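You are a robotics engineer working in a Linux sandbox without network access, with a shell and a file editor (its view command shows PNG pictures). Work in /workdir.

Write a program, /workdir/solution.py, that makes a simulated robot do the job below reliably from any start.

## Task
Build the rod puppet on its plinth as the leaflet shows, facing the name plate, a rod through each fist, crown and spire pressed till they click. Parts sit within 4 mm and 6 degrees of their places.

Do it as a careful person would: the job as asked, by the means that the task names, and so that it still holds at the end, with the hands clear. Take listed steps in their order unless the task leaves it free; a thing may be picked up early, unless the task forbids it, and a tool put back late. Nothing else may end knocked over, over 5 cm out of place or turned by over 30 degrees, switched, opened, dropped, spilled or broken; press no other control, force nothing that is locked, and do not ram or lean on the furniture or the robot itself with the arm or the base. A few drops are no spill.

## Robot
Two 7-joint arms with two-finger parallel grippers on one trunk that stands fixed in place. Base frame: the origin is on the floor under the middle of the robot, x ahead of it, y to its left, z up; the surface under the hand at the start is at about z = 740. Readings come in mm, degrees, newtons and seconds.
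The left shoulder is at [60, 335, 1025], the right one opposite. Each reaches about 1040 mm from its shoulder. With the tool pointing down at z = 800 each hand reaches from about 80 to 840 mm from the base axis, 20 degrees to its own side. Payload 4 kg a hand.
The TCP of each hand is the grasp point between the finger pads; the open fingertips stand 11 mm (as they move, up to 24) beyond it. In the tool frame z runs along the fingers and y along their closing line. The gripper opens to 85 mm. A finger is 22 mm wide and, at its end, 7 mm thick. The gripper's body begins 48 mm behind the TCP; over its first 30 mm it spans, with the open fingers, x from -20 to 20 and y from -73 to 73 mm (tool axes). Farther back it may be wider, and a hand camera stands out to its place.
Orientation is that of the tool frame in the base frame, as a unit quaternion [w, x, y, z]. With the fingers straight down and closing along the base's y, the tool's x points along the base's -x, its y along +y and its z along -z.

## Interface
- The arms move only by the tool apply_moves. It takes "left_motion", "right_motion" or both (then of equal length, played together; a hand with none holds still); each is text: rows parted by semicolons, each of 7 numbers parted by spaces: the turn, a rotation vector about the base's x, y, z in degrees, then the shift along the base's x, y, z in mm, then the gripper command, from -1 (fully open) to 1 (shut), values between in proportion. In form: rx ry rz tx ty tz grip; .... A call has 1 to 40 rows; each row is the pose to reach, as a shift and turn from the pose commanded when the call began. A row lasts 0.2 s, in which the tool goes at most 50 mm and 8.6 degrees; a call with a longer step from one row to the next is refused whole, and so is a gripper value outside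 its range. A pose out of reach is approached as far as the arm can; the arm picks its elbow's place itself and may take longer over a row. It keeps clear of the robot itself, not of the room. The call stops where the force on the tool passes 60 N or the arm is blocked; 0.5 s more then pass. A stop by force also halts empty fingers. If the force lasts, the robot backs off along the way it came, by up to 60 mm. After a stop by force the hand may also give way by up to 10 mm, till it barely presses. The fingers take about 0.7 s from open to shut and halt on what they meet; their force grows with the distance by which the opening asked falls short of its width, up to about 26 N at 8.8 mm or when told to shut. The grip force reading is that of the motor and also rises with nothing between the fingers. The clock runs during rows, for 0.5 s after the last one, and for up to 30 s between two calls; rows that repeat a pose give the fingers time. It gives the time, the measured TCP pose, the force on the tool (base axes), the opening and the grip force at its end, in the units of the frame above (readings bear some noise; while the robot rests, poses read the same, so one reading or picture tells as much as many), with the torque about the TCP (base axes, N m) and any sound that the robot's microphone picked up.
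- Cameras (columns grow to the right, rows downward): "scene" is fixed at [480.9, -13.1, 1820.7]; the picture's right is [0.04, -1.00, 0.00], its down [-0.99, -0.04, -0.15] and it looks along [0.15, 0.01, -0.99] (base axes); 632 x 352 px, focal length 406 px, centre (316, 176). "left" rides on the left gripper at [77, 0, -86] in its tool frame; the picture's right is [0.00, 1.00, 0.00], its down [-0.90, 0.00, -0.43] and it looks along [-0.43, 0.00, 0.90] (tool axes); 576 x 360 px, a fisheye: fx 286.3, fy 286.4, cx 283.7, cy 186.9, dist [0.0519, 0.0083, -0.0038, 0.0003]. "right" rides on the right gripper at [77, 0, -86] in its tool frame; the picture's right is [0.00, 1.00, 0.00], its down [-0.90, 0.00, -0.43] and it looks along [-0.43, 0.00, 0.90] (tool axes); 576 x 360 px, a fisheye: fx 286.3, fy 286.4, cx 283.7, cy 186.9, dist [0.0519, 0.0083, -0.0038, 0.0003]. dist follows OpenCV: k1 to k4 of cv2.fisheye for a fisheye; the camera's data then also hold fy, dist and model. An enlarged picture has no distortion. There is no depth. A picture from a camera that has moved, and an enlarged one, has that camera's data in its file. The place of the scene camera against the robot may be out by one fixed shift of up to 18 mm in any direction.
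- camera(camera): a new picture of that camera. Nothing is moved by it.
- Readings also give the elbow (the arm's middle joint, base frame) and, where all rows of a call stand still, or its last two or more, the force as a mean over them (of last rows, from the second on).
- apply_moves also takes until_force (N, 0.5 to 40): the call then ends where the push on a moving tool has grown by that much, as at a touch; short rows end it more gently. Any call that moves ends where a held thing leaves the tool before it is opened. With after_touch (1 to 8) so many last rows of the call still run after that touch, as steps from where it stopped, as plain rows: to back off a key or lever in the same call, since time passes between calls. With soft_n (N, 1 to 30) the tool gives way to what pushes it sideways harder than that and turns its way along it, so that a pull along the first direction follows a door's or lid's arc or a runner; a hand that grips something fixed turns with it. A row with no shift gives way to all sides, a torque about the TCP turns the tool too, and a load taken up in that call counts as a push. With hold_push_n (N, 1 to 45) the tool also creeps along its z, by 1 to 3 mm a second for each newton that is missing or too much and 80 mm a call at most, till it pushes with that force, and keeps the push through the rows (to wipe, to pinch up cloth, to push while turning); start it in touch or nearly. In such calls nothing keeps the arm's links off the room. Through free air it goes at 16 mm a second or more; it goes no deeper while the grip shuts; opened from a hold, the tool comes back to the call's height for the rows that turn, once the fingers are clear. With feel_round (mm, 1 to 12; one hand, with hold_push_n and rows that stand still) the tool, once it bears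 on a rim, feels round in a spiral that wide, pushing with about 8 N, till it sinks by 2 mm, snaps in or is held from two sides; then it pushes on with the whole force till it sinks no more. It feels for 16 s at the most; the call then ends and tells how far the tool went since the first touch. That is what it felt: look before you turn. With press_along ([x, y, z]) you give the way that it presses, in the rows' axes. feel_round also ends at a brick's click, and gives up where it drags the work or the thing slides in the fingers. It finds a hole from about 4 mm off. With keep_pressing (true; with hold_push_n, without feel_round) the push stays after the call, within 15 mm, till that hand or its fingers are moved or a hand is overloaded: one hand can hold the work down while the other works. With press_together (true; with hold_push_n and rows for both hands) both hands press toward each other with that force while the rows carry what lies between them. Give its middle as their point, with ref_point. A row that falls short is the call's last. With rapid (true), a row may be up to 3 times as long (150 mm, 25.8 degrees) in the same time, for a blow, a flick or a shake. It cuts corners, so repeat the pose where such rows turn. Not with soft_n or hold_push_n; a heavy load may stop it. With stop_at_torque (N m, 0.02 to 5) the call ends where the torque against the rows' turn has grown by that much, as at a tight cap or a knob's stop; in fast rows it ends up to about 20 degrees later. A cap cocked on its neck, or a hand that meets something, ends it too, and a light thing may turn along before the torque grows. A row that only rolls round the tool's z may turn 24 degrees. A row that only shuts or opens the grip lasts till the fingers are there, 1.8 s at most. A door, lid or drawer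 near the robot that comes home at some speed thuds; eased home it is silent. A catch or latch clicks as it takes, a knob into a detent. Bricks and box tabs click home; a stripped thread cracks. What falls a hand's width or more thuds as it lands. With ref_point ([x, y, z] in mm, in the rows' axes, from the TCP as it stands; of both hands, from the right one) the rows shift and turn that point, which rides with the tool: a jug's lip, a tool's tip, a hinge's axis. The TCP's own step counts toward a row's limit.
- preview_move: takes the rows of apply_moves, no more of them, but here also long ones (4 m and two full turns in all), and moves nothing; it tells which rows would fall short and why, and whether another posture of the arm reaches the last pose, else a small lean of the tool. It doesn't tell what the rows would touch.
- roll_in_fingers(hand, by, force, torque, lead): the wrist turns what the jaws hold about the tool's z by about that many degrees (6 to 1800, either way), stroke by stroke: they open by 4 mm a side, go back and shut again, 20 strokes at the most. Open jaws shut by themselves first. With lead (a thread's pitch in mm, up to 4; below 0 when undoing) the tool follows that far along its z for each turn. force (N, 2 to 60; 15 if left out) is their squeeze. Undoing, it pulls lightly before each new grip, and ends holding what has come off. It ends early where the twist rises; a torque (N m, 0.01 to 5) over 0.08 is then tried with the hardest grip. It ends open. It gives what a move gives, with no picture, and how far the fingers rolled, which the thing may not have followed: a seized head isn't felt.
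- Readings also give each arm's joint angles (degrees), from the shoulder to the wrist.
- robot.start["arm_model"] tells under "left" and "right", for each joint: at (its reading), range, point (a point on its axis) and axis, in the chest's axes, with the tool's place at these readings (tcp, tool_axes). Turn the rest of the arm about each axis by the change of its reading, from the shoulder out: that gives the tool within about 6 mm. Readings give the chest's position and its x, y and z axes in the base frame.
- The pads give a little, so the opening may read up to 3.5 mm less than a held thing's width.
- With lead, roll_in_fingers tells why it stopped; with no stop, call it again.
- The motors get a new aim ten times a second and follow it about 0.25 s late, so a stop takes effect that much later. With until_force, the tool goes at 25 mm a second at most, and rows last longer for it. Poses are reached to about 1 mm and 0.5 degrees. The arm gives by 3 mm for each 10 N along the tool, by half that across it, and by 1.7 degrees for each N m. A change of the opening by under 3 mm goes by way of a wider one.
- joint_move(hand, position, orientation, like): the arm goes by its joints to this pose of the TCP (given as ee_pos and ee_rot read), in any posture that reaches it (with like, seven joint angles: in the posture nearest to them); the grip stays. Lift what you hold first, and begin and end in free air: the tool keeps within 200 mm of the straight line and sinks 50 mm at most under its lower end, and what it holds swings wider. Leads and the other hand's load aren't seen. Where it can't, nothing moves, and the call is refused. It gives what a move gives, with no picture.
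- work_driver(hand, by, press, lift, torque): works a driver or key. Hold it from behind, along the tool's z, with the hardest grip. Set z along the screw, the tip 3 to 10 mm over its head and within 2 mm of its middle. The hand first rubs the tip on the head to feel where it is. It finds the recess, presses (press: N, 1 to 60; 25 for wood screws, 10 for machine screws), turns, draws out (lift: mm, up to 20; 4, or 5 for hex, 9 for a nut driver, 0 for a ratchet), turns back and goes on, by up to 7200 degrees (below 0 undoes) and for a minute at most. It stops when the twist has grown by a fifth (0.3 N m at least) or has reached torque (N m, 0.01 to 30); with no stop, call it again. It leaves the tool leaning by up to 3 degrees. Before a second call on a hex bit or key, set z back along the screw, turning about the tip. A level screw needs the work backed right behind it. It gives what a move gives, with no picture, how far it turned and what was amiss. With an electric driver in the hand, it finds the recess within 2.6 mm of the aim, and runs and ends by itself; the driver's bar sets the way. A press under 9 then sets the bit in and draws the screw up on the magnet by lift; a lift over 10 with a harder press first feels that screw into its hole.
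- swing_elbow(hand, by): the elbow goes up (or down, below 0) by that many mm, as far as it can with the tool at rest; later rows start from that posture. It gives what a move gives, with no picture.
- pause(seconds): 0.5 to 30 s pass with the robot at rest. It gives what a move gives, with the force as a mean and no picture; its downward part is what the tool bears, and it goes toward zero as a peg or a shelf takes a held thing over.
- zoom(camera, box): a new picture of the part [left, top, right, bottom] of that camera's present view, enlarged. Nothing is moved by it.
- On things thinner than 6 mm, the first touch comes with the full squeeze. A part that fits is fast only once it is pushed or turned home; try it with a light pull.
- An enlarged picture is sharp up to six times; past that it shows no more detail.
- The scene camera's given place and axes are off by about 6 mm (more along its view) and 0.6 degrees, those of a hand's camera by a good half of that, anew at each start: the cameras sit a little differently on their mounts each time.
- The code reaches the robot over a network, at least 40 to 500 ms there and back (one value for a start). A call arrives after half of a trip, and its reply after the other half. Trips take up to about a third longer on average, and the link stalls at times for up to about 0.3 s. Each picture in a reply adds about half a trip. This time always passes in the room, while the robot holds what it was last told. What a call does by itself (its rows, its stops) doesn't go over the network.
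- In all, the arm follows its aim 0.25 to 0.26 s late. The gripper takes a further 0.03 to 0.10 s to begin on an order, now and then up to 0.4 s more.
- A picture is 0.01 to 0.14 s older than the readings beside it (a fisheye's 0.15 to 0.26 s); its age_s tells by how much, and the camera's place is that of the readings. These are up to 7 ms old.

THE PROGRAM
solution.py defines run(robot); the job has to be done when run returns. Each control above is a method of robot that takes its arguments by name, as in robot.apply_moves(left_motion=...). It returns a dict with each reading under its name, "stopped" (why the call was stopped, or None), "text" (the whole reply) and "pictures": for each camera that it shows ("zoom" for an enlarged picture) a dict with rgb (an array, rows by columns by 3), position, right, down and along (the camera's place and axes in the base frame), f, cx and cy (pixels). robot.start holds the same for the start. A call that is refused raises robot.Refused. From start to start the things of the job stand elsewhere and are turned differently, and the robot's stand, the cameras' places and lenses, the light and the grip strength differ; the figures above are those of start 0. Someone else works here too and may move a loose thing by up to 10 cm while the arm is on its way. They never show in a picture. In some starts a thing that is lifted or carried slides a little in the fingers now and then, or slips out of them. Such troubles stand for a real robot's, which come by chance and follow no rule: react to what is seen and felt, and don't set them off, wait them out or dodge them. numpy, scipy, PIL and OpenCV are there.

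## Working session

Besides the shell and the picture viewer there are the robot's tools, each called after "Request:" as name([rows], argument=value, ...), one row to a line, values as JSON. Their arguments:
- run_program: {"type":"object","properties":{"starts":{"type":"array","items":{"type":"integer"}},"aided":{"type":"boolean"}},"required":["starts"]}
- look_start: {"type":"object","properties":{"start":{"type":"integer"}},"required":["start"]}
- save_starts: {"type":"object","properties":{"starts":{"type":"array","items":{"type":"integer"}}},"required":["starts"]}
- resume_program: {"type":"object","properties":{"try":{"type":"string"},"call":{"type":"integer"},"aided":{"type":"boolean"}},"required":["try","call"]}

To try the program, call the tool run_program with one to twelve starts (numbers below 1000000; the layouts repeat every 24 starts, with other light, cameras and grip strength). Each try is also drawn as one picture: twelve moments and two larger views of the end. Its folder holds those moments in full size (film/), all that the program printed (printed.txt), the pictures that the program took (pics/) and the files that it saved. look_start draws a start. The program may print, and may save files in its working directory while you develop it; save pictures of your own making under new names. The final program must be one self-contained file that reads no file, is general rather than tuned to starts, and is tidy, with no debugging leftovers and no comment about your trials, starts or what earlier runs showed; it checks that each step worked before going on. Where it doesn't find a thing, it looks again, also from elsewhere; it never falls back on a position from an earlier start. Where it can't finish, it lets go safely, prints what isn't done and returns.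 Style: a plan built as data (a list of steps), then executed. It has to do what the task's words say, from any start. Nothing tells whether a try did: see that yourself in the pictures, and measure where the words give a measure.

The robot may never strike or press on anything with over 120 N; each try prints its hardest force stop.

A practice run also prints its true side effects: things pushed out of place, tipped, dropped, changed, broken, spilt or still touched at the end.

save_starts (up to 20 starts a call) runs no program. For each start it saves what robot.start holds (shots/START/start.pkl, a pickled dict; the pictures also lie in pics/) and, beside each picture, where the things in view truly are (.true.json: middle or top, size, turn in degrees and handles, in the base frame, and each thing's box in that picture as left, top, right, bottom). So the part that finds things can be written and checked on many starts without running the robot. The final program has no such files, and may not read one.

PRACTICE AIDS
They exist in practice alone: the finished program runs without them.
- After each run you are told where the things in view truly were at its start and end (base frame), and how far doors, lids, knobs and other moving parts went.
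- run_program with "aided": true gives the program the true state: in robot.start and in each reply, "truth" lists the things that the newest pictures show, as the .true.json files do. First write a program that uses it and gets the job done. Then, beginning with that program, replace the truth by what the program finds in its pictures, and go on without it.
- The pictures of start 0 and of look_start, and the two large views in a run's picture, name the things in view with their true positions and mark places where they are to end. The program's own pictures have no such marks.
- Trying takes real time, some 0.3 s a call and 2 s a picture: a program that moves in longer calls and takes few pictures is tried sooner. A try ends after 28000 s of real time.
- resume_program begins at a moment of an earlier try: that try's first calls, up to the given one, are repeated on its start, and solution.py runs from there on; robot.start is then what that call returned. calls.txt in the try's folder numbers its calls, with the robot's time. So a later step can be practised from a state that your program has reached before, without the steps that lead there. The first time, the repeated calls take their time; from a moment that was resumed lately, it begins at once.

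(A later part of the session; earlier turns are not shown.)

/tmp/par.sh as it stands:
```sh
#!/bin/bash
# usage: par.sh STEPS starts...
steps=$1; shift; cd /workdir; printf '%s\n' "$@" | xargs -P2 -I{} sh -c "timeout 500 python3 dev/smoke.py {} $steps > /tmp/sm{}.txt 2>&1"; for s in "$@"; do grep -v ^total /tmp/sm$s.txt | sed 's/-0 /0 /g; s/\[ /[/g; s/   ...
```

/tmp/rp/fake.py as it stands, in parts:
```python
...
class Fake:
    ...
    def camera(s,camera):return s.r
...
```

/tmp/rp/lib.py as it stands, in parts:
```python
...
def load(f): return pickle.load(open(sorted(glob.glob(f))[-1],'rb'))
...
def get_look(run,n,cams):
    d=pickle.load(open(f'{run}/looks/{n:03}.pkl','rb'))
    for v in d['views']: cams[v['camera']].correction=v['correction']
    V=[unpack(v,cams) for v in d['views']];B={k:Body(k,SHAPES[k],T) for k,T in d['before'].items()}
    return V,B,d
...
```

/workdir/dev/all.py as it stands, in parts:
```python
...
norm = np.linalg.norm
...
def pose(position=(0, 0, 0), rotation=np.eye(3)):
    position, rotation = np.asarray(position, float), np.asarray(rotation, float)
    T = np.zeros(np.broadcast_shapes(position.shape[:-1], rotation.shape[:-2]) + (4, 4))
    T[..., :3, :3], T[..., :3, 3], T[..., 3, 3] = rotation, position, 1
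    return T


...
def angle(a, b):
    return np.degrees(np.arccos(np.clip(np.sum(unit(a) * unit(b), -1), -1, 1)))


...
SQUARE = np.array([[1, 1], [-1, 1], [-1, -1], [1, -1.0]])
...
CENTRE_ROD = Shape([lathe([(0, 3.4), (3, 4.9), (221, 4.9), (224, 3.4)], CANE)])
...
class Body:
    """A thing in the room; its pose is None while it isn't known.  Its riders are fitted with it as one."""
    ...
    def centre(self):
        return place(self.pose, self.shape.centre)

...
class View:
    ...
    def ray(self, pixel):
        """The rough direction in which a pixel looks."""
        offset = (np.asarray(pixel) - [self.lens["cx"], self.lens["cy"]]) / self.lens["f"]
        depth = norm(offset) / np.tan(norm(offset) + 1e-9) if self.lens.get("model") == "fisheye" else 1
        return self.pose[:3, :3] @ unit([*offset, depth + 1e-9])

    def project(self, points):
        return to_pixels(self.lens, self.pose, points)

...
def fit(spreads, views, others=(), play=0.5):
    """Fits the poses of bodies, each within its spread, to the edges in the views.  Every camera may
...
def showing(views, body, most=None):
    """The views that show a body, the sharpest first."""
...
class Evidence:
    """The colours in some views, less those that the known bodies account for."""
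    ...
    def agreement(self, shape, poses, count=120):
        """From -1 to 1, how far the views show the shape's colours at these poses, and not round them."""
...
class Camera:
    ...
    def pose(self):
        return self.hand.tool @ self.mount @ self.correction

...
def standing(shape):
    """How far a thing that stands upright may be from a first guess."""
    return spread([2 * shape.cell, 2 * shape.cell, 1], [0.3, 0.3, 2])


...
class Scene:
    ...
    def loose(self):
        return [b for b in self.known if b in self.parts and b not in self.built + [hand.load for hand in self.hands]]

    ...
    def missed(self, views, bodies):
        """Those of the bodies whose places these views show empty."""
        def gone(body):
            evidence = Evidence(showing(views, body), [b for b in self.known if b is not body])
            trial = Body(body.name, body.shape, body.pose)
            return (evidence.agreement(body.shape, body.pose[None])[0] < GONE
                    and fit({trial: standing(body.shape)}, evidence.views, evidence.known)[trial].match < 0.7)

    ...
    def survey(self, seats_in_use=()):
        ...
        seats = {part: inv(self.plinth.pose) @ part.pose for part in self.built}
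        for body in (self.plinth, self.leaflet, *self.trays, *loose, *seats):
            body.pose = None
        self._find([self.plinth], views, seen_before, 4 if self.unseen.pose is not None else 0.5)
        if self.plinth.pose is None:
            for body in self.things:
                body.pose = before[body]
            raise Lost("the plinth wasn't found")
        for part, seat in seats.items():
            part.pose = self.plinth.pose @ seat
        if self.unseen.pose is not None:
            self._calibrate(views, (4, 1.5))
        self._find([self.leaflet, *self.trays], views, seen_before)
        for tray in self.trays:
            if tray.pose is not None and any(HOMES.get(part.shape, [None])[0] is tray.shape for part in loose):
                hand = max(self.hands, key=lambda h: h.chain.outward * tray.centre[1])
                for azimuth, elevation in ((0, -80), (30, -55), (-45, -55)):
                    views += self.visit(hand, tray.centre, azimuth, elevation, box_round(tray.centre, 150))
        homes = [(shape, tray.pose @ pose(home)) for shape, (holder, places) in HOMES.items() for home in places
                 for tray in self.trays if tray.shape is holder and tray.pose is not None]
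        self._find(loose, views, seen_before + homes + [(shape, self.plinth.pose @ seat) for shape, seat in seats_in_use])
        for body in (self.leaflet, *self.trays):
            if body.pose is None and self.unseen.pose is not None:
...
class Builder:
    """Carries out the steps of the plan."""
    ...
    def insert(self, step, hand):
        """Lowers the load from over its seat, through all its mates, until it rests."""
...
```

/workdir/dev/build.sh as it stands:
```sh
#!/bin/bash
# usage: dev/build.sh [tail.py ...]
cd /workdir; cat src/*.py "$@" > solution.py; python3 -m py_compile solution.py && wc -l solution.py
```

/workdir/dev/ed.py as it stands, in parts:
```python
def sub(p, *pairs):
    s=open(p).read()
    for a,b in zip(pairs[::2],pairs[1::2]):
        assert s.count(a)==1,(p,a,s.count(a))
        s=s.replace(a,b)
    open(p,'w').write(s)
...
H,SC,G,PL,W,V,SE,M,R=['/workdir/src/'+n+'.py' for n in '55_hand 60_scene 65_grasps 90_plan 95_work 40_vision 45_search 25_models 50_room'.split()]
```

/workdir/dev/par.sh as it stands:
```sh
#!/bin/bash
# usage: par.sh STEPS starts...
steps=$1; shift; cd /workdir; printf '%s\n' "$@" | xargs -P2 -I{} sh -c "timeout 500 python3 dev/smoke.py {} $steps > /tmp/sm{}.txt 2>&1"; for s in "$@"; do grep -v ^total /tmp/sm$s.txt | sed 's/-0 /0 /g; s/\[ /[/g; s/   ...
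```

```bash
cd /workdir; cat > dev/t40.py <<'E'
from fake import *
ims=[]
for run,n in (('021_start33',44),('025_start81',43)):
    run='runs/'+run
    robot=Fake(int(run.split('start')[1])%24);b=Builder(robot);st=load(f'{run}/state_01.pkl');b.scene.table=st['table'];b.scene.unseen.pose=None
    for h,d in zip(b.hands,st['hands']): h.camera.colour_table=d['colour_table']
    sc=b.scene;cams={h.side:h.camera for h in sc.hands}
    V,B,d=get_look(run,n,cams)
    for x in sc.things: x.pose=d['before'].get(x.name)
    s=b.bodies['spire']
    for v in showing(V,s):
        ev=Evidence([v],[k for k in sc.known if k is not s]);tr=Body('',s.shape,s.pose);a=ev.agreement(s.shape,s.pose[None])[0];f=fit({tr:standing(s.shape)},[v],ev.known)[tr]
        print(run,v.camera.hand.side,a,f.match,f.length,norm(v.eye-s.centre),v.lens['f'])
        p=v.project(s.centre[None])[0].astype(int);c=cv2.getRectSubPix(v.rgb,(100,100),tuple(map(float,p)));ims.append(cv2.resize(c,(300,300)))
cv2.imwrite('dev/t.png',np.hstack(ims)[...,::-1])
E
python3 dev/t40.py
```

```text
runs/021_start33 right -0.7117647058823529 0.1730466053403657 133.83384088427687 318.9507582447909 247.9
runs/025_start81 right -0.724812030075188 0.20640012766296117 129.6745040391287 314.4720597454177 246.3
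```

View /workdir/dev/t.png

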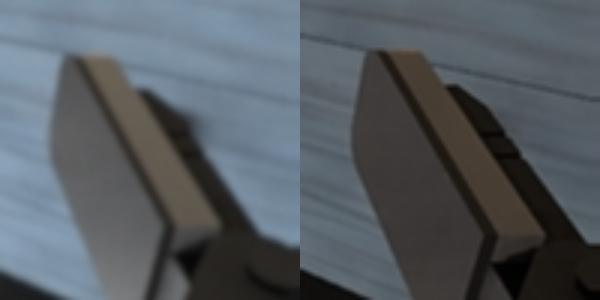

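```bash
cd /workdir; sed -n 1,130p src/40_vision.py; cat src/50_room.py
```

```text
# ------------------------------------------------------------------------------------------ vision

@dataclass(eq=False)
class Body:
    """A thing in the room; its pose is None while it isn't known.  Its riders are fitted with it as one."""
    name: str
    shape: Shape
    pose: np.ndarray = None
    riders: tuple = ()

    @property
    def group(self):
        return [self, *self.riders]

    @property
    def centre(self):
        return place(self.pose, self.shape.centre)

    def distance(self, points):
        return self.shape.distance((points - self.pose[:3, 3]) @ self.pose[:3, :3])


def camera_pose(picture):
    R = np.stack([picture["right"], picture["down"], picture["along"]], 1)
    return pose(picture["position"], Rotation.from_matrix(R).as_matrix())


def to_pixels(lens, eye, points):
    """Pixel indices of points in a camera with this lens at this pose."""
    T = inv(eye).astype(points.dtype)
    x, y, z = T[:3, :3] @ points.reshape(-1, 3).T + T[:3, 3:]
    if lens.get("model") == "fisheye":
        r = np.sqrt(x * x + y * y + 1e-12)
        t = np.arctan2(r, z)
        k1, k2, k3, k4 = map(float, lens["dist"])
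        s = np.minimum(t, 1.5) ** 2
        scale = t * (1 + s * (k1 + s * (k2 + s * (k3 + s * k4)))) / r
    else:
        scale = 1 / np.maximum(z, 1e-3)
    return np.stack([lens["cx"] - 0.5 + lens["f"] * x * scale,
                     lens["cy"] - 0.5 + lens.get("fy", lens["f"]) * y * scale], -1).reshape(*points.shape[:-1], 2)


# Each colour as a line from its lit to its shaded look: log red/green, log green/blue and log
# brightness, all against those of the table top.
PALETTE = [(BLUE, (0, 0, 0.2), (0.03, 0.03, -0.7)), (WOOD, (0.26, 0.37, 0.55), (0.33, 0.5, -0.4)),
           (RED, (0.55, 0.11, 0.35), (1.0, 0.16, -0.2)), (RED, (0.9, 0.12, -0.9), (1.35, 0.25, -0.3)),
           (GOLD, (0.31, 0.62, 0.45), (0.42, 1.3, 0)), (GOLD, (0.38, 0.8, -0.4), (0.5, 1.3, -0.5)),
           (GREEN, (-0.08, 0.22, -0.1), (-0.28, 0.4, -0.6)), (GREEN, (-0.18, 0.35, -0.8), (0.12, 0.56, -0.9)),
           (WHITE, (0.16, 0.17, 0.75), (0.27, 0.35, -0.15)), (BLACK, (0.17, 0.12, -0.45), (0.22, 0.2, -1.4)),
           (BROWN, (0.48, 0.3, 0), (0.64, 0.6, -0.4)), (BROWN, (0.55, 0.35, -0.7), (0.7, 0.55, -1.1)),
           (CANE, (0.28, 0.48, 0.4), (0.37, 0.7, -0.5))]


def tone(rgb):
    r, g, b = np.moveaxis(np.log(np.asarray(rgb, np.float32) + 8), -1, 0)
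    return np.stack([r - g, g - b, (r + g + b) / 3], -1)


def colour_table(table_tone):
    """For every rgb // 4, the colours that it may be under the light that gives the table this tone."""
    scale = np.array([0.05, 0.07, 0.3], np.float32)
    tones = tone(np.indices((64,) * 3).reshape(3, -1).T * 4 + 1.5) / scale
    misses = []
    for _, lit, shaded in PALETTE:
        logs = (table_tone + np.linspace(lit, shaded, 30)) @ [[2 / 3, -1 / 3, -1 / 3], [1 / 3, 1 / 3, -2 / 3], [1, 1, 1]]
        looks = tone(np.minimum(np.exp(logs) - 8, 254)) / scale
        misses.append(np.sqrt(abs(np.sum(tones ** 2, 1) + np.min(np.sum(looks ** 2, 1)[:, None] - 2 * looks @ tones.T, 0))))
    likely = np.array(misses) < np.minimum(np.min(misses, 0) + 0.7, 5)
    bits = np.array([colour for colour, _, _ in PALETTE], np.uint16)[:, None]
    return (np.bitwise_or.reduce(likely * bits) | np.uint16(SEEN)).reshape(64, 64, 64)


class View:
    """A picture with its camera and the spheres of the robot that stood in its way."""

    def __init__(self, picture, camera, screens):
        self.lens, self.rgb, self.camera = picture, picture["rgb"], camera
        self.size = np.array(self.rgb.shape[1::-1])
        self.given = camera_pose(picture)
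        self.pose = self.given @ camera.correction
        corner = angle(self.ray([-0.5, -0.5]), self.ray(self.size / 2)) + 8
        rays = screens[:, :3] - self.eye
        spans = np.degrees(np.arcsin(np.minimum(screens[:, 3] / norm(rays, axis=1), 1)))
        self.screens = screens[angle(rays, self.ray(self.size / 2)) < corner + spans]

    @property
    def eye(self):
        return self.pose[:3, 3]

    def ray(self, pixel):
        """The rough direction in which a pixel looks."""
        offset = (np.asarray(pixel) - [self.lens["cx"], self.lens["cy"]]) / self.lens["f"]
        depth = norm(offset) / np.tan(norm(offset) + 1e-9) if self.lens.get("model") == "fisheye" else 1
        return self.pose[:3, :3] @ unit([*offset, depth + 1e-9])

    def project(self, points):
        return to_pixels(self.lens, self.pose, points)

    def holds(self, pixels, border=0):
        inside = (pixels >= border) & (pixels <= self.size - 1 - border)
        return inside[..., 0] & inside[..., 1]

    def table_tones(self):
        spots = np.stack(np.meshgrid(np.arange(520, 880, 12), np.arange(-520, 450, 12), TABLE_Z), -1).reshape(-1, 3)
        pixels = np.rint(self.project(spots)).astype(int)
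        columns, rows = pixels[self.holds(pixels)].T
        return tone(self.rgb[rows, columns])

    @cached_property
    def colours(self):
        """The colours that each pixel may be; 0 where the robot covers it."""
        r, g, b = np.moveaxis(cv2.GaussianBlur(self.rgb, (0, 0), 0.7) // 4, -1, 0)
        colours = self.camera.colour_table[r, g, b]
        for x, y, z, radius in self.screens:
            ray = np.array([x, y, z]) - self.eye
            if angle(ray, self.pose[:3, 2]) + math.degrees(radius / norm(ray)) < 80:
                rim = self.project(np.array([x, y, z]) + 1.1 * radius * CIRCLE[::4] @ axes_from(ray, [0.6, 0.48, 0.64]).T[:2])
                cv2.fillConvexPoly(colours, np.rint(rim).astype(np.int32), 0)
        return colours

    def colours_without(self, bodies):
        """The pixels' colours, but 0 where one of these bodies accounts for them.  Wood counts as
        table, as other things may lie on it; the printed leaflet may show any colour."""
        covered = np.zeros(self.colours.shape, np.uint16)
        for body in bodies:
            for rings, colours in body.shape.solids:
                corners = place(body.pose, rings.reshape(-1, 3))
                own = SEEN if body.shape is LEAFLET else int(np.bitwise_or.reduce(colours, None))

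# ------------------------------------------------------------------------------- room and clearance

WALL_POINT, WALL_NORMAL = np.array([400, -600, 0.0]), heading(81)
TRUNK = np.array([(0, 0, z, 150) for z in (750, 870, 990)] + [(-60, 0, z, 110) for z in (1110, 1230, 1350)]
                 + [(60, y, z, 60) for y in (-335, 335) for z in (780, 860, 940)], float)


class Trouble(Exception):
    """Something didn't go as planned."""


class NoWay(Trouble):
    """A hand can't get to where it should."""


class Lost(Trouble):
    """A thing isn't where it was thought to be."""


class Stuck(Trouble):
    """A part is held in a way that is of no use."""


def finger_end(opening):
    """How far the fingertips stand beyond the TCP."""
    return min(24, math.sqrt(57.15 ** 2 - (opening / 2 - 5) ** 2) - 32)


@lru_cache(maxsize=None)
def gripper(opening):
    """Spheres (x, y, z, radius) that fill a hand in its tool frame."""
    w, e = opening / 2, finger_end(opening)
    knuckle = np.array([55 + opening / 12, -64 - opening / 3.7])
    finger = [(x, w + 3.2, e - z, 3.2) for x in (-8, -2.7, 2.7, 8) for z in (3.2, 9, 15, 21, 27, 34)]
    finger += [(x, w + y, e - 1, 1) for x in (-10, 10) for y in (1, 6)]
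    finger += [(x, w + 8, e - z, 4.8) for x in (-3, 3) for z in (9, 16, 23, 30, 36)]
    finger += [(x, w + 16, e - 44, 8) for x in (-6, 6)]
    for t in (0, 0.3, 0.6):
        finger += [(x, w + 6 + t * (6.7 - w), e - 43 - t * (33 + e), 6.5) for x in (-13, 0, 13)]
    for t in (0, 0.33, 0.66, 1):
        finger += [(x, *(1 - t) * np.array([w + 26, e - 48]) + t * knuckle, 9) for x in (-7, 7)]
    finger += [(x, 11, -60, 11) for x in (-6, 6)] + [(0, 22, -82, 20), (0, 42, -82, 14), (58, 27, -151, 25)]
    body = [(0, 0, -115, 41), (0, 0, -145, 44), (0, 0, -180, 47), (0, 0, -220, 47), (0, 0, -260, 48), (0, 0, -305, 56),
            (-40, 0, -92, 18), (-40, 0, -113, 18), (82, 0, -100, 20), (62, 0, -113, 13), (44, 0, -122, 13),
            (58, 0, -151, 25)]
    return np.vstack([finger, np.array(finger) * [1, -1, 1, 1], body])


def moved(T, spheres):
    centres = place(T, spheres[:, :3])
    return np.concatenate([centres, np.broadcast_to(spheres[:, 3:], centres.shape[:-1] + (1,))], -1)


def swept(spheres, margin):
    """The spheres all along a way through some sets of them, grown by a margin."""
    legs = [np.linspace(a, b, math.ceil(abs(b - a).max() / 45) + 1)[1:] for a, b in zip(spheres, spheres[1:])]
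    return np.vstack([spheres[:1], *legs]).reshape(-1, 4) + [0, 0, 0, margin]


def apart(spheres, others):
    """The least distance between each set of spheres and one other set."""
    sets = spheres.reshape(-1, *spheres.shape[-2:])
    least = np.empty(len(sets))
    for i, own in enumerate(sets):
        squares = np.sum(own[:, :3] ** 2, 1)[:, None] + np.sum(others[:, :3] ** 2, 1) - 2 * own[:, :3] @ others[:, :3].T
        least[i] = (np.sqrt(np.maximum(squares, 0)) - own[:, 3:] - others[:, 3]).min()
    return least.reshape(spheres.shape[:-2])


def bounds_clearance(points):
    return np.minimum(points[..., 2] - TABLE_Z, (points - WALL_POINT) @ WALL_NORMAL)


def clearance(spheres, bodies, enough=40.0, bounded=True):
    """The least distance of each set of spheres or points from the bodies, the table and the wall."""
    points, radii = spheres[..., :3].reshape(-1, 3), spheres[..., 3:].sum(-1).ravel()
    free = np.minimum(bounds_clearance(points) - radii, enough) if bounded else np.full(len(points), enough)
    squares = np.sum(points ** 2, 1)
    for body in bodies:
        centre = body.centre
        near = squares - 2 * points @ centre + centre @ centre < (body.shape.radius + radii + enough) ** 2
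        if near.any():
            free[near] = np.minimum(free[near], body.distance(points[near]) - radii[near])
    return free.reshape(spheres.shape[:-1]).min(-1)
```

```bash
cd /workdir; sed -i 's/ims.append(cv2.resize(c,(300,300)))/ims.append(cv2.resize(c,(300,300)));m=v.rgb.copy();m[v.colours==0,0]=255;q=v.project(place(s.pose,s.shape.cloud)).astype(int);m[q[:,1],q[:,0]]=(0,255,0);ims.append(cv2.resize(cv2.getRectSubPix(m,(100,100),tuple(map(float,p))),(300,300)))/' dev/t40.py; python3 dev/t40.py; grep -B12 "look 43: MISSED" runs/025_start81/log.txt | cut -c1-200
```

```text
runs/021_start33 right -0.7117647058823529 0.1730466053403657 133.83384088427687 318.9507582447909 247.9
runs/025_start81 right -0.724812030075188 0.20640012766296117 129.6745040391287 314.4720597454177 246.3
605 1112s zoom  right [84, 22, 203, 142] -> 
   # look 42: right upper arm m=0.92 L=972 d=[-0.3  0.2 -0.2] r=[-2.2  0.5 -0.4] E=[0.1 0.6 1. ] yaw-1 tilt 3/2
   # look 42: torso m=0.82 L=384 d=[-0.1  0.5  0.3] r=[-0.4 -0.1  1.9] E=[ 0.7 -0.5  0.4] yaw-0 tilt 1/0
   # ===== 8 left forearm  call 605 sim 1112 real 1161 cpu 265 mem 445
606 1115s apply_moves L 2r 0.0 0.0 0.0 0.0 0.0 0.0 -1.0 -> [677.4, 66.5, 894.2] [-1.0, -0.3, -0.8] 85.3 
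   # > pickings left forearm
   # > watch right
607 1120s joint_move  right [668.0, -348.0, 1073.0] [0.28, 0.9, 0.34, -0.03] [14.0, 40.0, -1.0, 53.0, 33.0, 88.0, 26.0] -> [668.7, -348.2, 1073.9] [-0.1, -0.1, -0.1] 85.3 2 
608 1125s joint_move  right [699.0, -374.0, 908.0] [-0.34, 0.92, -0.2, -0.04] [-21.0, 60.0, 0.0, 47.0, -38.0, 87.0, 3.0] -> [699.2, -373.7, 908.7] [-0.1, 0.9, 0.3] 85.3 1 
609 1126s pause  0.5 -> [0.6, 0.2, -0.8] [-0.3, -0.5, 0.1] 
610 1126s zoom  left [188, 202, 329, 360] -> 
611 1126s zoom  right [0, 0, 435, 281] -> 
   # look 43: MISSED [('spire', 'E=[-0.  -1.1  0.5] tilt 0/0')]
```

View /workdir/dev/t.png

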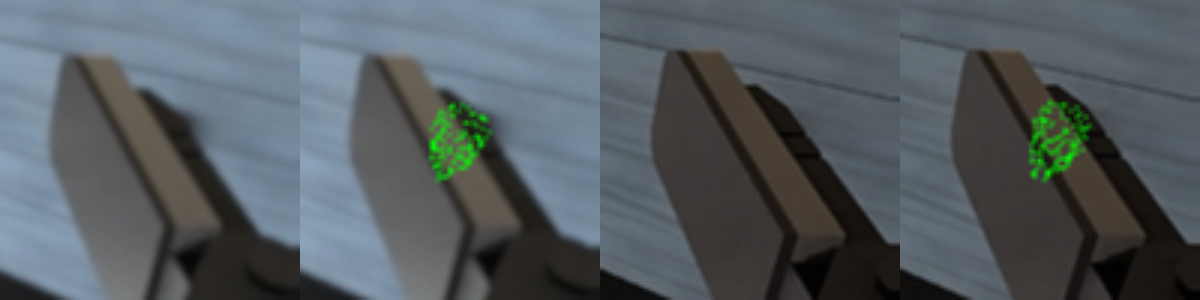

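```bash
cd /workdir; cat >> dev/t40.py <<'E'
v=V[1];print(len(v.screens),v.size,{k:x for k,x in v.lens.items() if k!='rgb'})
m=v.rgb.copy();m[v.colours==0,0]=255;cv2.imwrite('dev/t.png',m[...,::-1])
E
python3 dev/t40.py | tail -1
```

```text
191 [576 576] {'position': array([ 764.6, -455.2,  959.7]), 'right': array([-0.4 , -0.69, -0.61]), 'down': array([-0.85,  0.03,  0.52]), 'along': array([-0.34,  0.73, -0.6 ]), 'f': 246.3, 'cx': 413.0, 'cy': 365.0, 'age_s': 0.178}
```

View /workdir/dev/t.png

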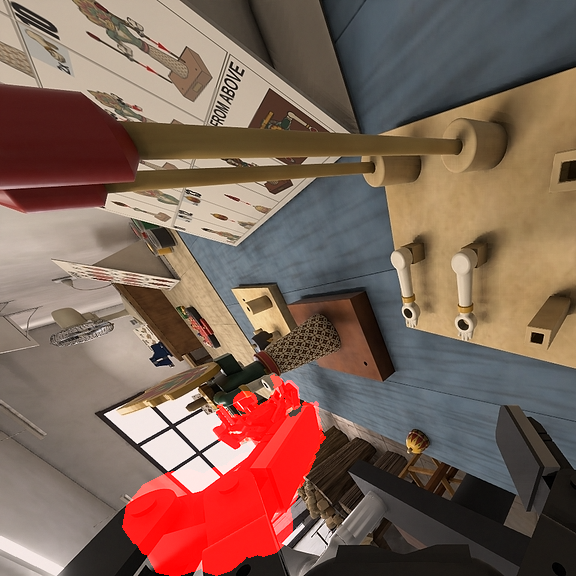

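```bash
cd /workdir; cat dev/ed.py; python3 - <<'E'
import sys; sys.path.insert(0,'dev')
from ed import *
sub(V,'''        corner = angle(self.ray([-0.5, -0.5]), self.ray(self.size / 2)) + 8
''','''        corner = max(angle(self.ray(pixel), self.ray(self.size / 2)) for pixel in (SQUARE + 1) * self.size / 2) + 8
''')
sub(SC,'''        for part, seat in seats.items():
            part.pose = self.plinth.pose @ seat
''','''        for part, seat in seats.items():
            part.pose = self.plinth.pose @ seat
        for part in self.missed(views, self.built[len(self.built) > 2:]):
            self.built.remove(part)
            loose.append(part)
            part.pose = None
''')
sub(SC,'''            evidence = Evidence(showing(views, body), [b for b in self.known if b is not body])''','''            evidence = Evidence(showing(views, body, 5), [b for b in self.known if b is not body])''')
E
dev/build.sh dev/tail.py; python3 dev/t40.py | head -3; cat dev/lib.py | head -12
```

```text
def sub(p, *pairs):
    s=open(p).read()
    for a,b in zip(pairs[::2],pairs[1::2]):
        assert s.count(a)==1,(p,a,s.count(a))
        s=s.replace(a,b)
    open(p,'w').write(s)
def block(p,start,end,new):
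    s=open(p).read();a=s.index(start);b=s.index(end,a) if end else len(s);open(p,'w').write(s[:a]+new+s[b:])
H,SC,G,PL,W,V,SE,M,R=['/workdir/src/'+n+'.py' for n in '55_hand 60_scene 65_grasps 90_plan 95_work 40_vision 45_search 25_models 50_room'.split()]
2764 solution.py
runs/021_start33 right -0.7117647058823529 0.1730466053403657 133.83384088427687 318.9507582447909 247.9
runs/025_start81 right -0.724812030075188 0.20640012766296117 129.6745040391287 314.4720597454177 246.3
191 [576 576] {'position': array([ 764.6, -455.2,  959.7]), 'right': array([-0.4 , -0.69, -0.61]), 'down': array([-0.85,  0.03,  0.52]), 'along': array([-0.34,  0.73, -0.6 ]), 'f': 246.3, 'cx': 413.0, 'cy': 365.0, 'age_s': 0.178}
import os;os.environ["OMP_NUM_THREADS"]=os.environ["OPENBLAS_NUM_THREADS"]="1"
import glob,pickle,time,sys,json
sys.path.insert(0,'/workdir/dev')
from tile import tile
exec(compile(''.join(open(f).read() for f in sorted(glob.glob('/workdir/src/*.py'))),'/workdir/dev/all.py','exec'))
open('/workdir/dev/all.py','w').write(''.join(open(f).read() for f in sorted(glob.glob('/workdir/src/*.py'))))
def load(f): return pickle.load(open(sorted(glob.glob(f))[-1],'rb'))
def overlay(view,bodies,others=(),s=1,rot180=False,crop=None):
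    im=cv2.resize(view.rgb,None,fx=s,fy=s,interpolation=cv2.INTER_CUBIC)
    for b in bodies:
        P=outline(b,view,[*bodies,*others],count=300)[0]
        if not len(P): continue
```

```bash
cd /workdir; python3 - <<'E'
import sys; sys.path.insert(0,'dev')
from ed import *
sub(SC,'''        for part in self.missed(views, self.built[len(self.built) > 2:]):
''','''        for part in self.missed(views, [b for b in self.built if b.shape is not CENTRE_ROD or len(self.built) < 3]):
''')
E
cat dev/smoke.py; time dev/par.sh 0-14 4 21 2>&1 | cut -c1-150 | tail -50
```

```text
# plans the whole job on a kinematic robot with perfect vision
from real import *
import lib,traceback
n=int(sys.argv[1]);robot=Fake(n);b=Builder(robot);sc=b.scene;set_real(sc,n)
def locate(spreads,views): return {x:Fit(1,100,np.eye(6),np.eye(6)*.1,x.centre) for x in spreads}
sc.locate=locate;sc.missed=lambda *a:[];sc.pictures=lambda *a:[]
sc.survey=lambda *a:None;sc.seek_load=lambda *a:None
Evidence.weigh=lambda s,b,P,*a:Find(1,1,1,P[0])
st=b.slide_tray
def slide(tray,T):log.append(f'TRAY {(T-tray.pose)[:2,3].round()} {rotvec(T[:3,:3]@tray.pose[:3,:3].T)[2]:.0f}');st(tray,T)
b.slide_tray=slide
for h in sc.hands: sc.park(h)
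log=[];b.troubles=set()
grip=b.grip
def g(hand,part,grasp,width,*a,**k):
    robot.grip=width;robot.r['heard']='snap';log.append(f"{hand.side[0]} at{grasp[:3,3].round(0)} z{grasp[:3,2].round(1)} y{grasp[:3,1].round(1)} w{width:.0f}".replace('. ',' ').replace('  ',' '));return grip(hand,part,grasp,width,*a,**k)
b.grip=g
lib.ATTEMPTS=3;b.check=lambda s:setattr(b.bodies[s.name],"pose",b.seat(s))
att=b.attempt
def attempt(step):
    try: att(step)
    except Trouble as e: print('   ',type(e).__name__,'>'.join(f'{f.name}:{f.lineno}' for f in traceback.extract_tb(e.__traceback__)[2:]));raise
b.attempt=attempt
_route=Hand._route;cnt=[0]
def route(h,goal,*a):
    t=time.time();r=_route(h,goal,*a);cnt[0]+=1
    if r is None or len(r)>2:
        pickle.dump(dict(n=n,side=h.side,goal=goal,a=a,r=r,t=time.time()-t,poses={x.name:x.pose for x in sc.things+[sc.unseen]},hands={x.side:(x.q,x.tool,x.width,x.load and x.load.name,x.hold) for x in sc.hands}),open(f'/tmp/routes/{n}_{sys.argv[2]}_{cnt[0]:03}.pkl','wb'))
    return r
Hand._route=route
only=[int(a) for a in sys.argv[2].split(',')] if len(sys.argv)>2 else range(15)
for k,step in enumerate(PLAN):
    if k>max(only): break
    if k not in only:
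        [sc.park(h) for h in sc.hands if norm(h.tool[:2,3]-sc.plinth.pose[:2,3])<250];p=b.bodies[step.name];p.pose=b.seat(step);sc.built.append(p);continue
    t=time.time();t0=robot.r['time_s'];log.clear()
    try: b.carry_out(step)
    except Trouble as e:
        print('FAILED',e);p=b.bodies[step.name];p.pose=b.seat(step);sc.built.append(p)
        for h in sc.hands:h.load=None
    print(f"{n} {step.name:16} cpu {time.time()-t:3.0f} sim {robot.r['time_s']-t0:4.0f}",' | '.join(log),flush=True)
import resource;print('total',robot.r['time_s'],'cpu',time.process_time(),'mem',resource.getrusage(0).ru_maxrss//1024)
Traceback (most recent call last):
 File "/workdir/dev/smoke.py", line 31, in <module>
 only=[int(a) for a in sys.argv[2].split(',')] if len(sys.argv)>2 else range(15)
 ~~~^^^
ValueError: invalid literal for int() with base 10: '0-14'
Traceback (most recent call last):
 File "/workdir/dev/smoke.py", line 31, in <module>
 only=[int(a) for a in sys.argv[2].split(',')] if len(sys.argv)>2 else range(15)
 ~~~^^^
ValueError: invalid literal for int() with base 10: '0-14'
real	0m1.027s
user	0m1.641s
sys	0m0.256s
```

```bash
cd /workdir; time dev/par.sh 0,1,2,3,4,5,6,7,8,9,10,11,12,13,14 4 21 2>&1 | cut -c1-130 | tail -50
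```

```text
4 centre rod cpu 16 sim 60 l at[5 -8 121] z[-0.4 0.6 -0.7] y[-0.9 -0.5 0 ] w10
4 skirt cpu 9 sim 52 l at[1 0 56] z[-0.8 -0.2 -0.5] y[0.3 -1 0 ] w55
4 belt cpu 4 sim 66 r at[-4 4 29] z[0.2 -0.2 -1 ] y[-0.7 -0.7 0 ] w42
4 torso cpu 1 sim 56 l at[0 -2 50] z[0 0.5 -0.9] y[-1 0 0] w76
4 wing cpu 8 sim 163 TRAY [0. 0] 28 | l at[84 40 52] z[0.3 0.4 -0.9] y[0.9 -0.5 0 ] w26 | l at[-43 0 58] z[0.9 0 -0.5] y[0 1 -0] w
4 collar cpu 3 sim 56 l at[2 -4 28] z[-0.1 0.2 -1 ] y[0.9 0.5 0 ] w34
4 left upper arm cpu 16 sim 74 r at[31 0 -8] z[-0.3 0 -1 ] y[0 1 0] w15
4 right upper arm cpu 7 sim 125 r at[50 18 -38] z[-0.1 -1 0 ] y[0 0 1] w15 | l at[2 0 9] z[0 0 -1] y[0 1 0] w16 | r at[40 19 -38] 
4 left forearm cpu 3 sim 57 r at[0 -34 19] z[0 0.5 -0.9] y[1 0 0] w12
4 right forearm cpu 5 sim 105 r at[0 -5 27] z[0 0.3 -1 ] y[-1 0 0] w16 | l at[0 -63 6] z[0 1 0] y[1 0 0] w18
4 left hand rod cpu 12 sim 65 r at[6 -3 200] z[-0.4 0.3 -0.9] y[0.5 0.9 0 ] w13
4 right hand rod cpu 5 sim 65 r at[8 -5 198] z[-0.6 0.4 -0.7] y[0.5 0.9 0 ] w13
4 head cpu 3 sim 71 l at[0 -4 46] z[0 0.9 -0.5] y[1 0 -0] w39
4 crown cpu 3 sim 46 r at[3 5 35] z[-0.1 -0.2 -1 ] y[0.9 -0.5 0 ] w39
4 spire cpu 5 sim 45 r at[0 -5 30] z[0 0.3 -1 ] y[1 0 0] w18
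21 centre rod cpu 15 sim 57 l at[0 -9 121] z[0 0.7 -0.7] y[-1 0 0] w10
21 skirt cpu 9 sim 60 l at[1 1 56] z[-0.7 -0.4 -0.5] y[0.5 -0.9 0 ] w55
21 belt cpu 2 sim 48 l at[9 5 27] z[-0.4 -0.3 -0.9] y[0.5 -0.9 0 ] w42
21 torso cpu 1 sim 43 l at[0 -2 50] z[0 0.5 -0.9] y[-1 0 0] w76
21 wing cpu 5 sim 73 l at[-43 0 58] z[0.9 0 -0.5] y[0 -1 0] w8 | r at[16 0 82] z[-1 0 -0.3] y[0 1 0] w8
21 collar cpu 2 sim 46 l at[3 -12 23] z[-0.2 0.8 -0.5] y[1 0.3 0 ] w34
21 left upper arm cpu 8 sim 48 r at[31 0 -8] z[-0.3 0 -1 ] y[0 1 -0] w15
21 right upper arm cpu 3 sim 68 r at[47 21 -38] z[0.1 -1 0 ] y[0 0 1] w15
21 left forearm cpu 4 sim 63 l at[0 -39 5] z[0 1 -0.3] y[1 0 0] w18
21 right forearm cpu 1 sim 48 l at[0 -39 5] z[0 1 -0.3] y[1 0 0] w18
21 left hand rod cpu 11 sim 60 r at[6 -3 200] z[-0.4 0.3 -0.9] y[0.5 0.9 0 ] w13
21 right hand rod cpu 6 sim 57 r at[6 -3 200] z[-0.4 0.3 -0.9] y[0.5 0.9 0 ] w13
21 head cpu 2 sim 54 l at[0 -4 46] z[0 0.9 -0.5] y[1 0 0] w39
21 crown cpu 3 sim 58 r at[-14 4 29] z[0.7 -0.2 -0.7] y[0.3 1 0 ] w41
21 spire cpu 4 sim 41 r at[0 -10 27] z[0 0.5 -0.9] y[-1 0 0] w18
real	1m39.183s
user	2m51.325s
sys	0m4.535s
```

```bash
cd /workdir; dev/build.sh dev/tail.py; cat dev/dev.json; cp -r src /tmp/src_026
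```

```text
2764 solution.py
{"attempts":5}
```

Request:
run_program(starts=[97,100,101,111,113,115], aided=true)

```text
start 97: the program ran to its end; ended at 2067 s after 1029 calls; force stops 0; side effects: none; picture: runs/026_start97/film.png
truly, at the start (base frame, mm): puppet plinth middle [667.0, -22.0, 755.0], turned -89.0 degrees; centre rod middle [809.0, 135.0, 872.0], turned -121.0 degrees; carved skirt middle [618.0, 377.0, 787.0], turned 175.0 degrees; carved belt middle [705.0, 329.0, 747.0], turned -147.0 degrees; painted torso middle [824.0, 295.0, 790.0], turned -121.0 degrees; gilt back wing middle [886.0, 264.0, 799.0], turned -121.0 degrees; gilt collar middle [520.0, 133.0, 746.0], turned 43.0 degrees; white-faced head middle [757.0, 212.0, 793.0], turned -121.0 degrees; upper arm middle [589.0, -469.0, 760.0], turned 144.0 degrees; forearm middle [662.0, -272.0, 776.0], turned -113.0 degrees; hand rod middle [746.0, -307.0, 860.0], turned -113.0 degrees; upper arm middle [597.0, -425.0, 768.0], turned -139.0 degrees; forearm middle [639.0, -327.0, 776.0], turned -113.0 degrees; hand rod middle [721.0, -367.0, 860.0], turned -113.0 degrees; gilt crown middle [464.0, -155.0, 760.0], turned 19.0 degrees; crown spire middle [591.0, -160.0, 756.0], turned -94.0 degrees
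truly, at the end (base frame, mm): puppet plinth middle [667.0, -22.0, 755.0], turned -89.0 degrees; centre rod middle [681.0, -22.0, 857.0], turned -145.0 degrees; carved skirt middle [681.0, -22.0, 817.0], turned 172.0 degrees; carved belt middle [681.0, -22.0, 872.0], turned -161.0 degrees; painted torso middle [692.0, -22.0, 909.0], turned -89.0 degrees; gilt back wing middle [711.0, -21.0, 958.0], turned -88.0 degrees; gilt collar middle [681.0, -22.0, 944.0], turned -43.0 degrees; white-faced head middle [677.0, -22.0, 983.0], turned -89.0 degrees; upper arm middle [681.0, 28.0, 915.0], turned 91.0 degrees; forearm middle [654.0, -93.0, 897.0], turned -89.0 degrees; hand rod middle [630.0, 48.0, 849.0], turned -89.0 degrees; upper arm middle [682.0, -72.0, 915.0], turned -89.0 degrees; forearm middle [652.0, 48.0, 898.0], turned -89.0 degrees; hand rod middle [632.0, -95.0, 848.0], turned -74.0 degrees; gilt crown middle [681.0, -22.0, 1025.0], turned 105.0 degrees; crown spire middle [681.0, -22.0, 1052.0], turned -53.0 degrees
left upper arm: the left upper arm isn't where it was
The puppet is built.

start 100: the program ran to its end; ended at 1875 s after 977 calls; force stops 0; side effects: pup fore1 is still touched; picture: runs/026_start100/film.png
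truly, at the start (base frame, mm): puppet plinth middle [650.0, -17.0, 755.0], turned -138.0 degrees; centre rod middle [831.0, 107.0, 872.0], turned -96.0 degrees; carved skirt middle [534.0, 62.0, 787.0], turned -155.0 degrees; carved belt middle [558.0, 170.0, 747.0], turned 142.0 degrees; painted torso middle [778.0, 259.0, 790.0], turned -96.0 degrees; gilt back wing middle [847.0, 256.0, 799.0], turned -96.0 degrees; gilt collar middle [665.0, 366.0, 746.0], turned -168.0 degrees; white-faced head middle [752.0, 156.0, 793.0], turned -96.0 degrees; upper arm middle [733.0, -413.0, 795.0], turned -101.0 degrees; forearm middle [687.0, -256.0, 776.0], turned -101.0 degrees; hand rod middle [777.0, -274.0, 860.0], turned -101.0 degrees; upper arm middle [618.0, -390.0, 768.0], turned 81.0 degrees; forearm middle [676.0, -315.0, 776.0], turned -101.0 degrees; hand rod middle [764.0, -338.0, 860.0], turned -101.0 degrees; gilt crown middle [586.0, -167.0, 760.0], turned -150.0 degrees; crown spire middle [478.0, -168.0, 756.0], turned -175.0 degrees
truly, at the end (base frame, mm): puppet plinth middle [650.0, -17.0, 755.0], turned -138.0 degrees; centre rod middle [660.0, -27.0, 857.0], turned -106.0 degrees; carved skirt middle [659.0, -27.0, 817.0], turned 171.0 degrees; carved belt middle [660.0, -27.0, 872.0], turned 125.0 degrees; painted torso middle [667.0, -34.0, 909.0], turned -137.0 degrees; gilt back wing middle [681.0, -48.0, 958.0], turned -138.0 degrees; gilt collar middle [660.0, -26.0, 944.0], turned -88.0 degrees; white-faced head middle [748.0, 150.0, 793.0], turned -92.0 degrees; upper arm middle [624.0, -61.0, 915.0], turned -137.0 degrees; forearm middle [589.0, -54.0, 898.0], turned -137.0 degrees; hand rod middle [776.0, -274.0, 860.0], turned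 -101.0 degrees; upper arm middle [697.0, 7.0, 915.0], turned 43.0 degrees; forearm middle [553.0, 409.0, 1025.0], turned -137.0 degrees; hand rod middle [764.0, -337.0, 860.0], turned -101.0 degrees; gilt crown middle [586.0, -167.0, 760.0], turned -150.0 degrees; crown spire middle [478.0, -168.0, 756.0], turned -175.0 degrees
collar: the fingers didn't close on the collar
left upper arm: the left upper arm can't be made out
left upper arm: the left upper arm can't be made out
right forearm: the right forearm can't be made out
right forearm: the right forearm can't be made out
right forearm: the right forearm can't be made out
right forearm: the right forearm can't be made out
right forearm: the left hand finds no clear way
Stopped, as the right forearm couldn't be fitted.
Not done: right forearm, left hand rod, right hand rod, head, crown, spire

start 101: the program ran to its end; ended at 1980 s after 1025 calls; force stops 0; side effects: none; picture: runs/026_start101/film.png
truly, at the start (base frame, mm): puppet plinth middle [702.0, -53.0, 755.0], turned -99.0 degrees; centre rod middle [870.0, 156.0, 872.0], turned -70.0 degrees; carved skirt middle [524.0, 12.0, 787.0], turned 140.0 degrees; carved belt middle [663.0, 141.0, 747.0], turned 129.0 degrees; painted torso middle [755.0, 268.0, 790.0], turned -70.0 degrees; gilt back wing middle [819.0, 297.0, 799.0], turned -70.0 degrees; gilt collar middle [545.0, 281.0, 746.0], turned 39.0 degrees; white-faced head middle [778.0, 164.0, 793.0], turned -70.0 degrees; upper arm middle [691.0, -486.0, 748.0], turned -129.0 degrees; forearm middle [688.0, -251.0, 776.0], turned -117.0 degrees; hand rod middle [769.0, -293.0, 860.0], turned -118.0 degrees; upper arm middle [616.0, -377.0, 795.0], turned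 -117.0 degrees; forearm middle [660.0, -305.0, 776.0], turned -117.0 degrees; hand rod middle [739.0, -351.0, 860.0], turned -118.0 degrees; gilt crown middle [464.0, -177.0, 760.0], turned -110.0 degrees; crown spire middle [564.0, -215.0, 756.0], turned 147.0 degrees
truly, at the end (base frame, mm): puppet plinth middle [702.0, -53.0, 755.0], turned -99.0 degrees; centre rod middle [716.0, -55.0, 857.0], turned -91.0 degrees; carved skirt middle [716.0, -55.0, 817.0], turned -169.0 degrees; carved belt middle [717.0, -55.0, 872.0], turned -179.0 degrees; painted torso middle [727.0, -57.0, 909.0], turned -99.0 degrees; gilt back wing middle [746.0, -59.0, 958.0], turned -99.0 degrees; gilt collar middle [717.0, -55.0, 944.0], turned -39.0 degrees; white-faced head middle [713.0, -55.0, 983.0], turned -99.0 degrees; upper arm middle [725.0, -6.0, 915.0], turned 81.0 degrees; forearm middle [700.0, 19.0, 898.0], turned -99.0 degrees; hand rod middle [677.0, 23.0, 848.0], turned -85.0 degrees; upper arm middle [709.0, -104.0, 915.0], turned -99.0 degrees; forearm middle [677.0, -120.0, 897.0], turned -99.0 degrees; hand rod middle [656.0, -117.0, 848.0], turned -99.0 degrees; gilt crown middle [717.0, -56.0, 1025.0], turned -1.0 degrees; crown spire middle [717.0, -56.0, 1052.0], turned 22.0 degrees
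belt: the belt isn't where it was
torso: the left arm falls short
The puppet is built.

start 111: the program ran to its end; ended at 3542 s after 1823 calls; force stops 0; side effects: none; picture: runs/026_start111/film.png
truly, at the start (base frame, mm): puppet plinth middle [568.0, -139.0, 755.0], turned -48.0 degrees; centre rod middle [817.0, 23.0, 872.0], turned -100.0 degrees; carved skirt middle [542.0, 78.0, 787.0], turned 55.0 degrees; carved belt middle [584.0, 197.0, 747.0], turned -100.0 degrees; painted torso middle [775.0, 178.0, 790.0], turned -100.0 degrees; gilt back wing middle [844.0, 171.0, 799.0], turned -100.0 degrees; gilt collar middle [733.0, 310.0, 746.0], turned 130.0 degrees; white-faced head middle [742.0, 77.0, 793.0], turned -100.0 degrees; upper arm middle [682.0, -478.0, 768.0], turned -21.0 degrees; forearm middle [657.0, -315.0, 776.0], turned -98.0 degrees; hand rod middle [747.0, -328.0, 860.0], turned -98.0 degrees; upper arm middle [589.0, -487.0, 767.0], turned 23.0 degrees; forearm middle [649.0, -375.0, 776.0], turned -98.0 degrees; hand rod middle [738.0, -393.0, 860.0], turned -98.0 degrees; gilt crown middle [532.0, -278.0, 760.0], turned -77.0 degrees; crown spire middle [488.0, -224.0, 756.0], turned 17.0 degrees
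truly, at the end (base frame, mm): puppet plinth middle [568.0, -139.0, 755.0], turned -48.0 degrees; centre rod middle [578.0, -129.0, 857.0], turned -126.0 degrees; carved skirt middle [578.0, -130.0, 817.0], turned 42.0 degrees; carved belt middle [578.0, -129.0, 872.0], turned -151.0 degrees; painted torso middle [585.0, -122.0, 909.0], turned -45.0 degrees; gilt back wing middle [598.0, -108.0, 958.0], turned -44.0 degrees; gilt collar middle [577.0, -130.0, 944.0], turned 132.0 degrees; white-faced head middle [739.0, 72.0, 793.0], turned -98.0 degrees; upper arm middle [543.0, -94.0, 915.0], turned 135.0 degrees; forearm middle [608.0, -200.0, 898.0], turned -45.0 degrees; hand rod middle [590.0, -216.0, 848.0], turned -79.0 degrees; upper arm middle [613.0, -164.0, 915.0], turned -45.0 degrees; forearm middle [508.0, -100.0, 897.0], turned -45.0 degrees; hand rod middle [877.0, -649.0, 745.0], turned 110.0 degrees; gilt crown middle [532.0, -278.0, 760.0], turned -77.0 degrees; crown spire middle [488.0, -224.0, 756.0], turned 17.0 degrees
centre rod: the centre rod can't be made out
wing: the torso can't be made out
collar: the collar isn't where it was
collar: the fingers didn't close on the collar
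right upper arm: the fingers didn't close on the right upper arm
left hand rod: the left hand rod sticks above its seat
left hand rod: the left forearm can't be made out
left hand rod: the left forearm can't be made out
left hand rod: the left forearm can't be made out
right hand rod: the right hand rod wasn't found
right hand rod: the right hand rod wasn't found
right hand rod: the right hand rod wasn't found
right hand rod: the right hand rod wasn't found
right hand rod: the right hand rod wasn't found
Stopped, as the right hand rod couldn't be fitted.
Not done: belt, right hand rod, head, crown, spire

start 113: the program ran to its end; ended at 1849 s after 909 calls; force stops 0; side effects: none; picture: runs/026_start113/film.png
truly, at the start (base frame, mm): puppet plinth middle [665.0, -60.0, 755.0], turned 64.0 degrees; centre rod middle [818.0, 166.0, 872.0], turned -74.0 degrees; carved skirt middle [537.0, 52.0, 787.0], turned -137.0 degrees; carved belt middle [607.0, 101.0, 747.0], turned 103.0 degrees; painted torso middle [712.0, 286.0, 790.0], turned -74.0 degrees; gilt back wing middle [777.0, 311.0, 799.0], turned -74.0 degrees; gilt collar middle [581.0, 178.0, 746.0], turned 136.0 degrees; white-faced head middle [727.0, 181.0, 793.0], turned -74.0 degrees; upper arm middle [725.0, -407.0, 768.0], turned -31.0 degrees; forearm middle [658.0, -311.0, 776.0], turned -90.0 degrees; hand rod middle [750.0, -310.0, 860.0], turned -90.0 degrees; upper arm middle [730.0, -469.0, 768.0], turned 148.0 degrees; forearm middle [633.0, -369.0, 766.0], turned -146.0 degrees; hand rod middle [750.0, -375.0, 860.0], turned -90.0 degrees; gilt crown middle [484.0, -283.0, 760.0], turned 75.0 degrees; crown spire middle [539.0, -160.0, 756.0], turned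 -123.0 degrees
truly, at the end (base frame, mm): puppet plinth middle [665.0, -60.0, 755.0], turned 64.0 degrees; centre rod middle [653.0, -54.0, 857.0], turned -104.0 degrees; carved skirt middle [653.0, -53.0, 817.0], turned 130.0 degrees; carved belt middle [653.0, -53.0, 872.0], turned 95.0 degrees; painted torso middle [644.0, -49.0, 909.0], turned 64.0 degrees; gilt back wing middle [627.0, -41.0, 958.0], turned 64.0 degrees; gilt collar middle [654.0, -54.0, 944.0], turned 46.0 degrees; white-faced head middle [727.0, 181.0, 793.0], turned -74.0 degrees; upper arm middle [710.0, -397.0, 768.0], turned -42.0 degrees; forearm middle [658.0, -308.0, 776.0], turned -89.0 degrees; hand rod middle [749.0, -306.0, 860.0], turned -89.0 degrees; upper arm middle [675.0, -9.0, 915.0], turned 64.0 degrees; forearm middle [634.0, -367.0, 766.0], turned -145.0 degrees; hand rod middle [751.0, -370.0, 860.0], turned -89.0 degrees; gilt crown middle [484.0, -283.0, 760.0], turned 75.0 degrees; crown spire middle [539.0, -160.0, 756.0], turned -123.0 degrees
skirt: the left arm falls short
left upper arm: the fingers have no room at the left upper arm
left upper arm: the left upper arm slipped out of the fingers
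right upper arm: the fingers didn't close on the right upper arm
right upper arm: the right upper arm slipped out of the fingers
right upper arm: no hand can get at the right upper arm
right upper arm: no hand can get at the right upper arm
right upper arm: no hand can get at the right upper arm
Stopped, as the right upper arm couldn't be fitted.
Not done: right upper arm, left forearm, right forearm, left hand rod, right hand rod, head, crown, spire

start 115: the program ran to its end; ended at 2091 s after 1071 calls; force stops 0; side effects: none; picture: runs/026_start115/film.png
truly, at the start (base frame, mm): puppet plinth middle [702.0, -53.0, 755.0], turned -99.0 degrees; centre rod middle [845.0, 162.0, 872.0], turned -91.0 degrees; carved skirt middle [633.0, 137.0, 787.0], turned 9.0 degrees; carved belt middle [541.0, 40.0, 747.0], turned 7.0 degrees; painted torso middle [778.0, 308.0, 790.0], turned -91.0 degrees; gilt back wing middle [847.0, 312.0, 799.0], turned -91.0 degrees; gilt collar middle [563.0, 250.0, 746.0], turned 111.0 degrees; white-faced head middle [761.0, 204.0, 793.0], turned -91.0 degrees; upper arm middle [685.0, -370.0, 768.0], turned -78.0 degrees; forearm middle [641.0, -209.0, 776.0], turned -102.0 degrees; hand rod middle [730.0, -227.0, 860.0], turned -102.0 degrees; upper arm middle [594.0, -335.0, 768.0], turned -132.0 degrees; forearm middle [629.0, -268.0, 776.0], turned -102.0 degrees; hand rod middle [717.0, -291.0, 860.0], turned -102.0 degrees; gilt crown middle [521.0, -113.0, 760.0], turned -65.0 degrees; crown spire middle [494.0, -226.0, 756.0], turned -171.0 degrees
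truly, at the end (base frame, mm): puppet plinth middle [702.0, -53.0, 755.0], turned -99.0 degrees; centre rod middle [716.0, -56.0, 857.0], turned -110.0 degrees; carved skirt middle [716.0, -56.0, 817.0], turned -20.0 degrees; carved belt middle [715.0, -56.0, 872.0], turned -20.0 degrees; painted torso middle [727.0, -57.0, 909.0], turned -99.0 degrees; gilt back wing middle [746.0, -60.0, 958.0], turned -99.0 degrees; gilt collar middle [716.0, -55.0, 944.0], turned 70.0 degrees; white-faced head middle [763.0, 207.0, 793.0], turned -93.0 degrees; upper arm middle [709.0, -105.0, 915.0], turned -99.0 degrees; forearm middle [676.0, -121.0, 899.0], turned -99.0 degrees; hand rod middle [731.0, -228.0, 860.0], turned -102.0 degrees; upper arm middle [724.0, -7.0, 915.0], turned 81.0 degrees; forearm middle [783.0, -557.0, 749.0], turned -14.0 degrees; hand rod middle [717.0, -291.0, 860.0], turned -102.0 degrees; gilt crown middle [521.0, -113.0, 760.0], turned -65.0 degrees; crown spire middle [494.0, -226.0, 756.0], turned -171.0 degrees
torso: the left arm falls short
torso: the left arm falls short
wing: the wing sticks above its seat
collar: the centre rod can't be made out
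right forearm: the right forearm can't be made out
right forearm: the right forearm can't be made out
right forearm: the right forearm can't be made out
right forearm: the right forearm can't be made out
right forearm: the right forearm isn't where it was
Stopped, as the right forearm couldn't be fitted.
Not done: right forearm, left hand rod, right hand rod, head, crown, spire
```

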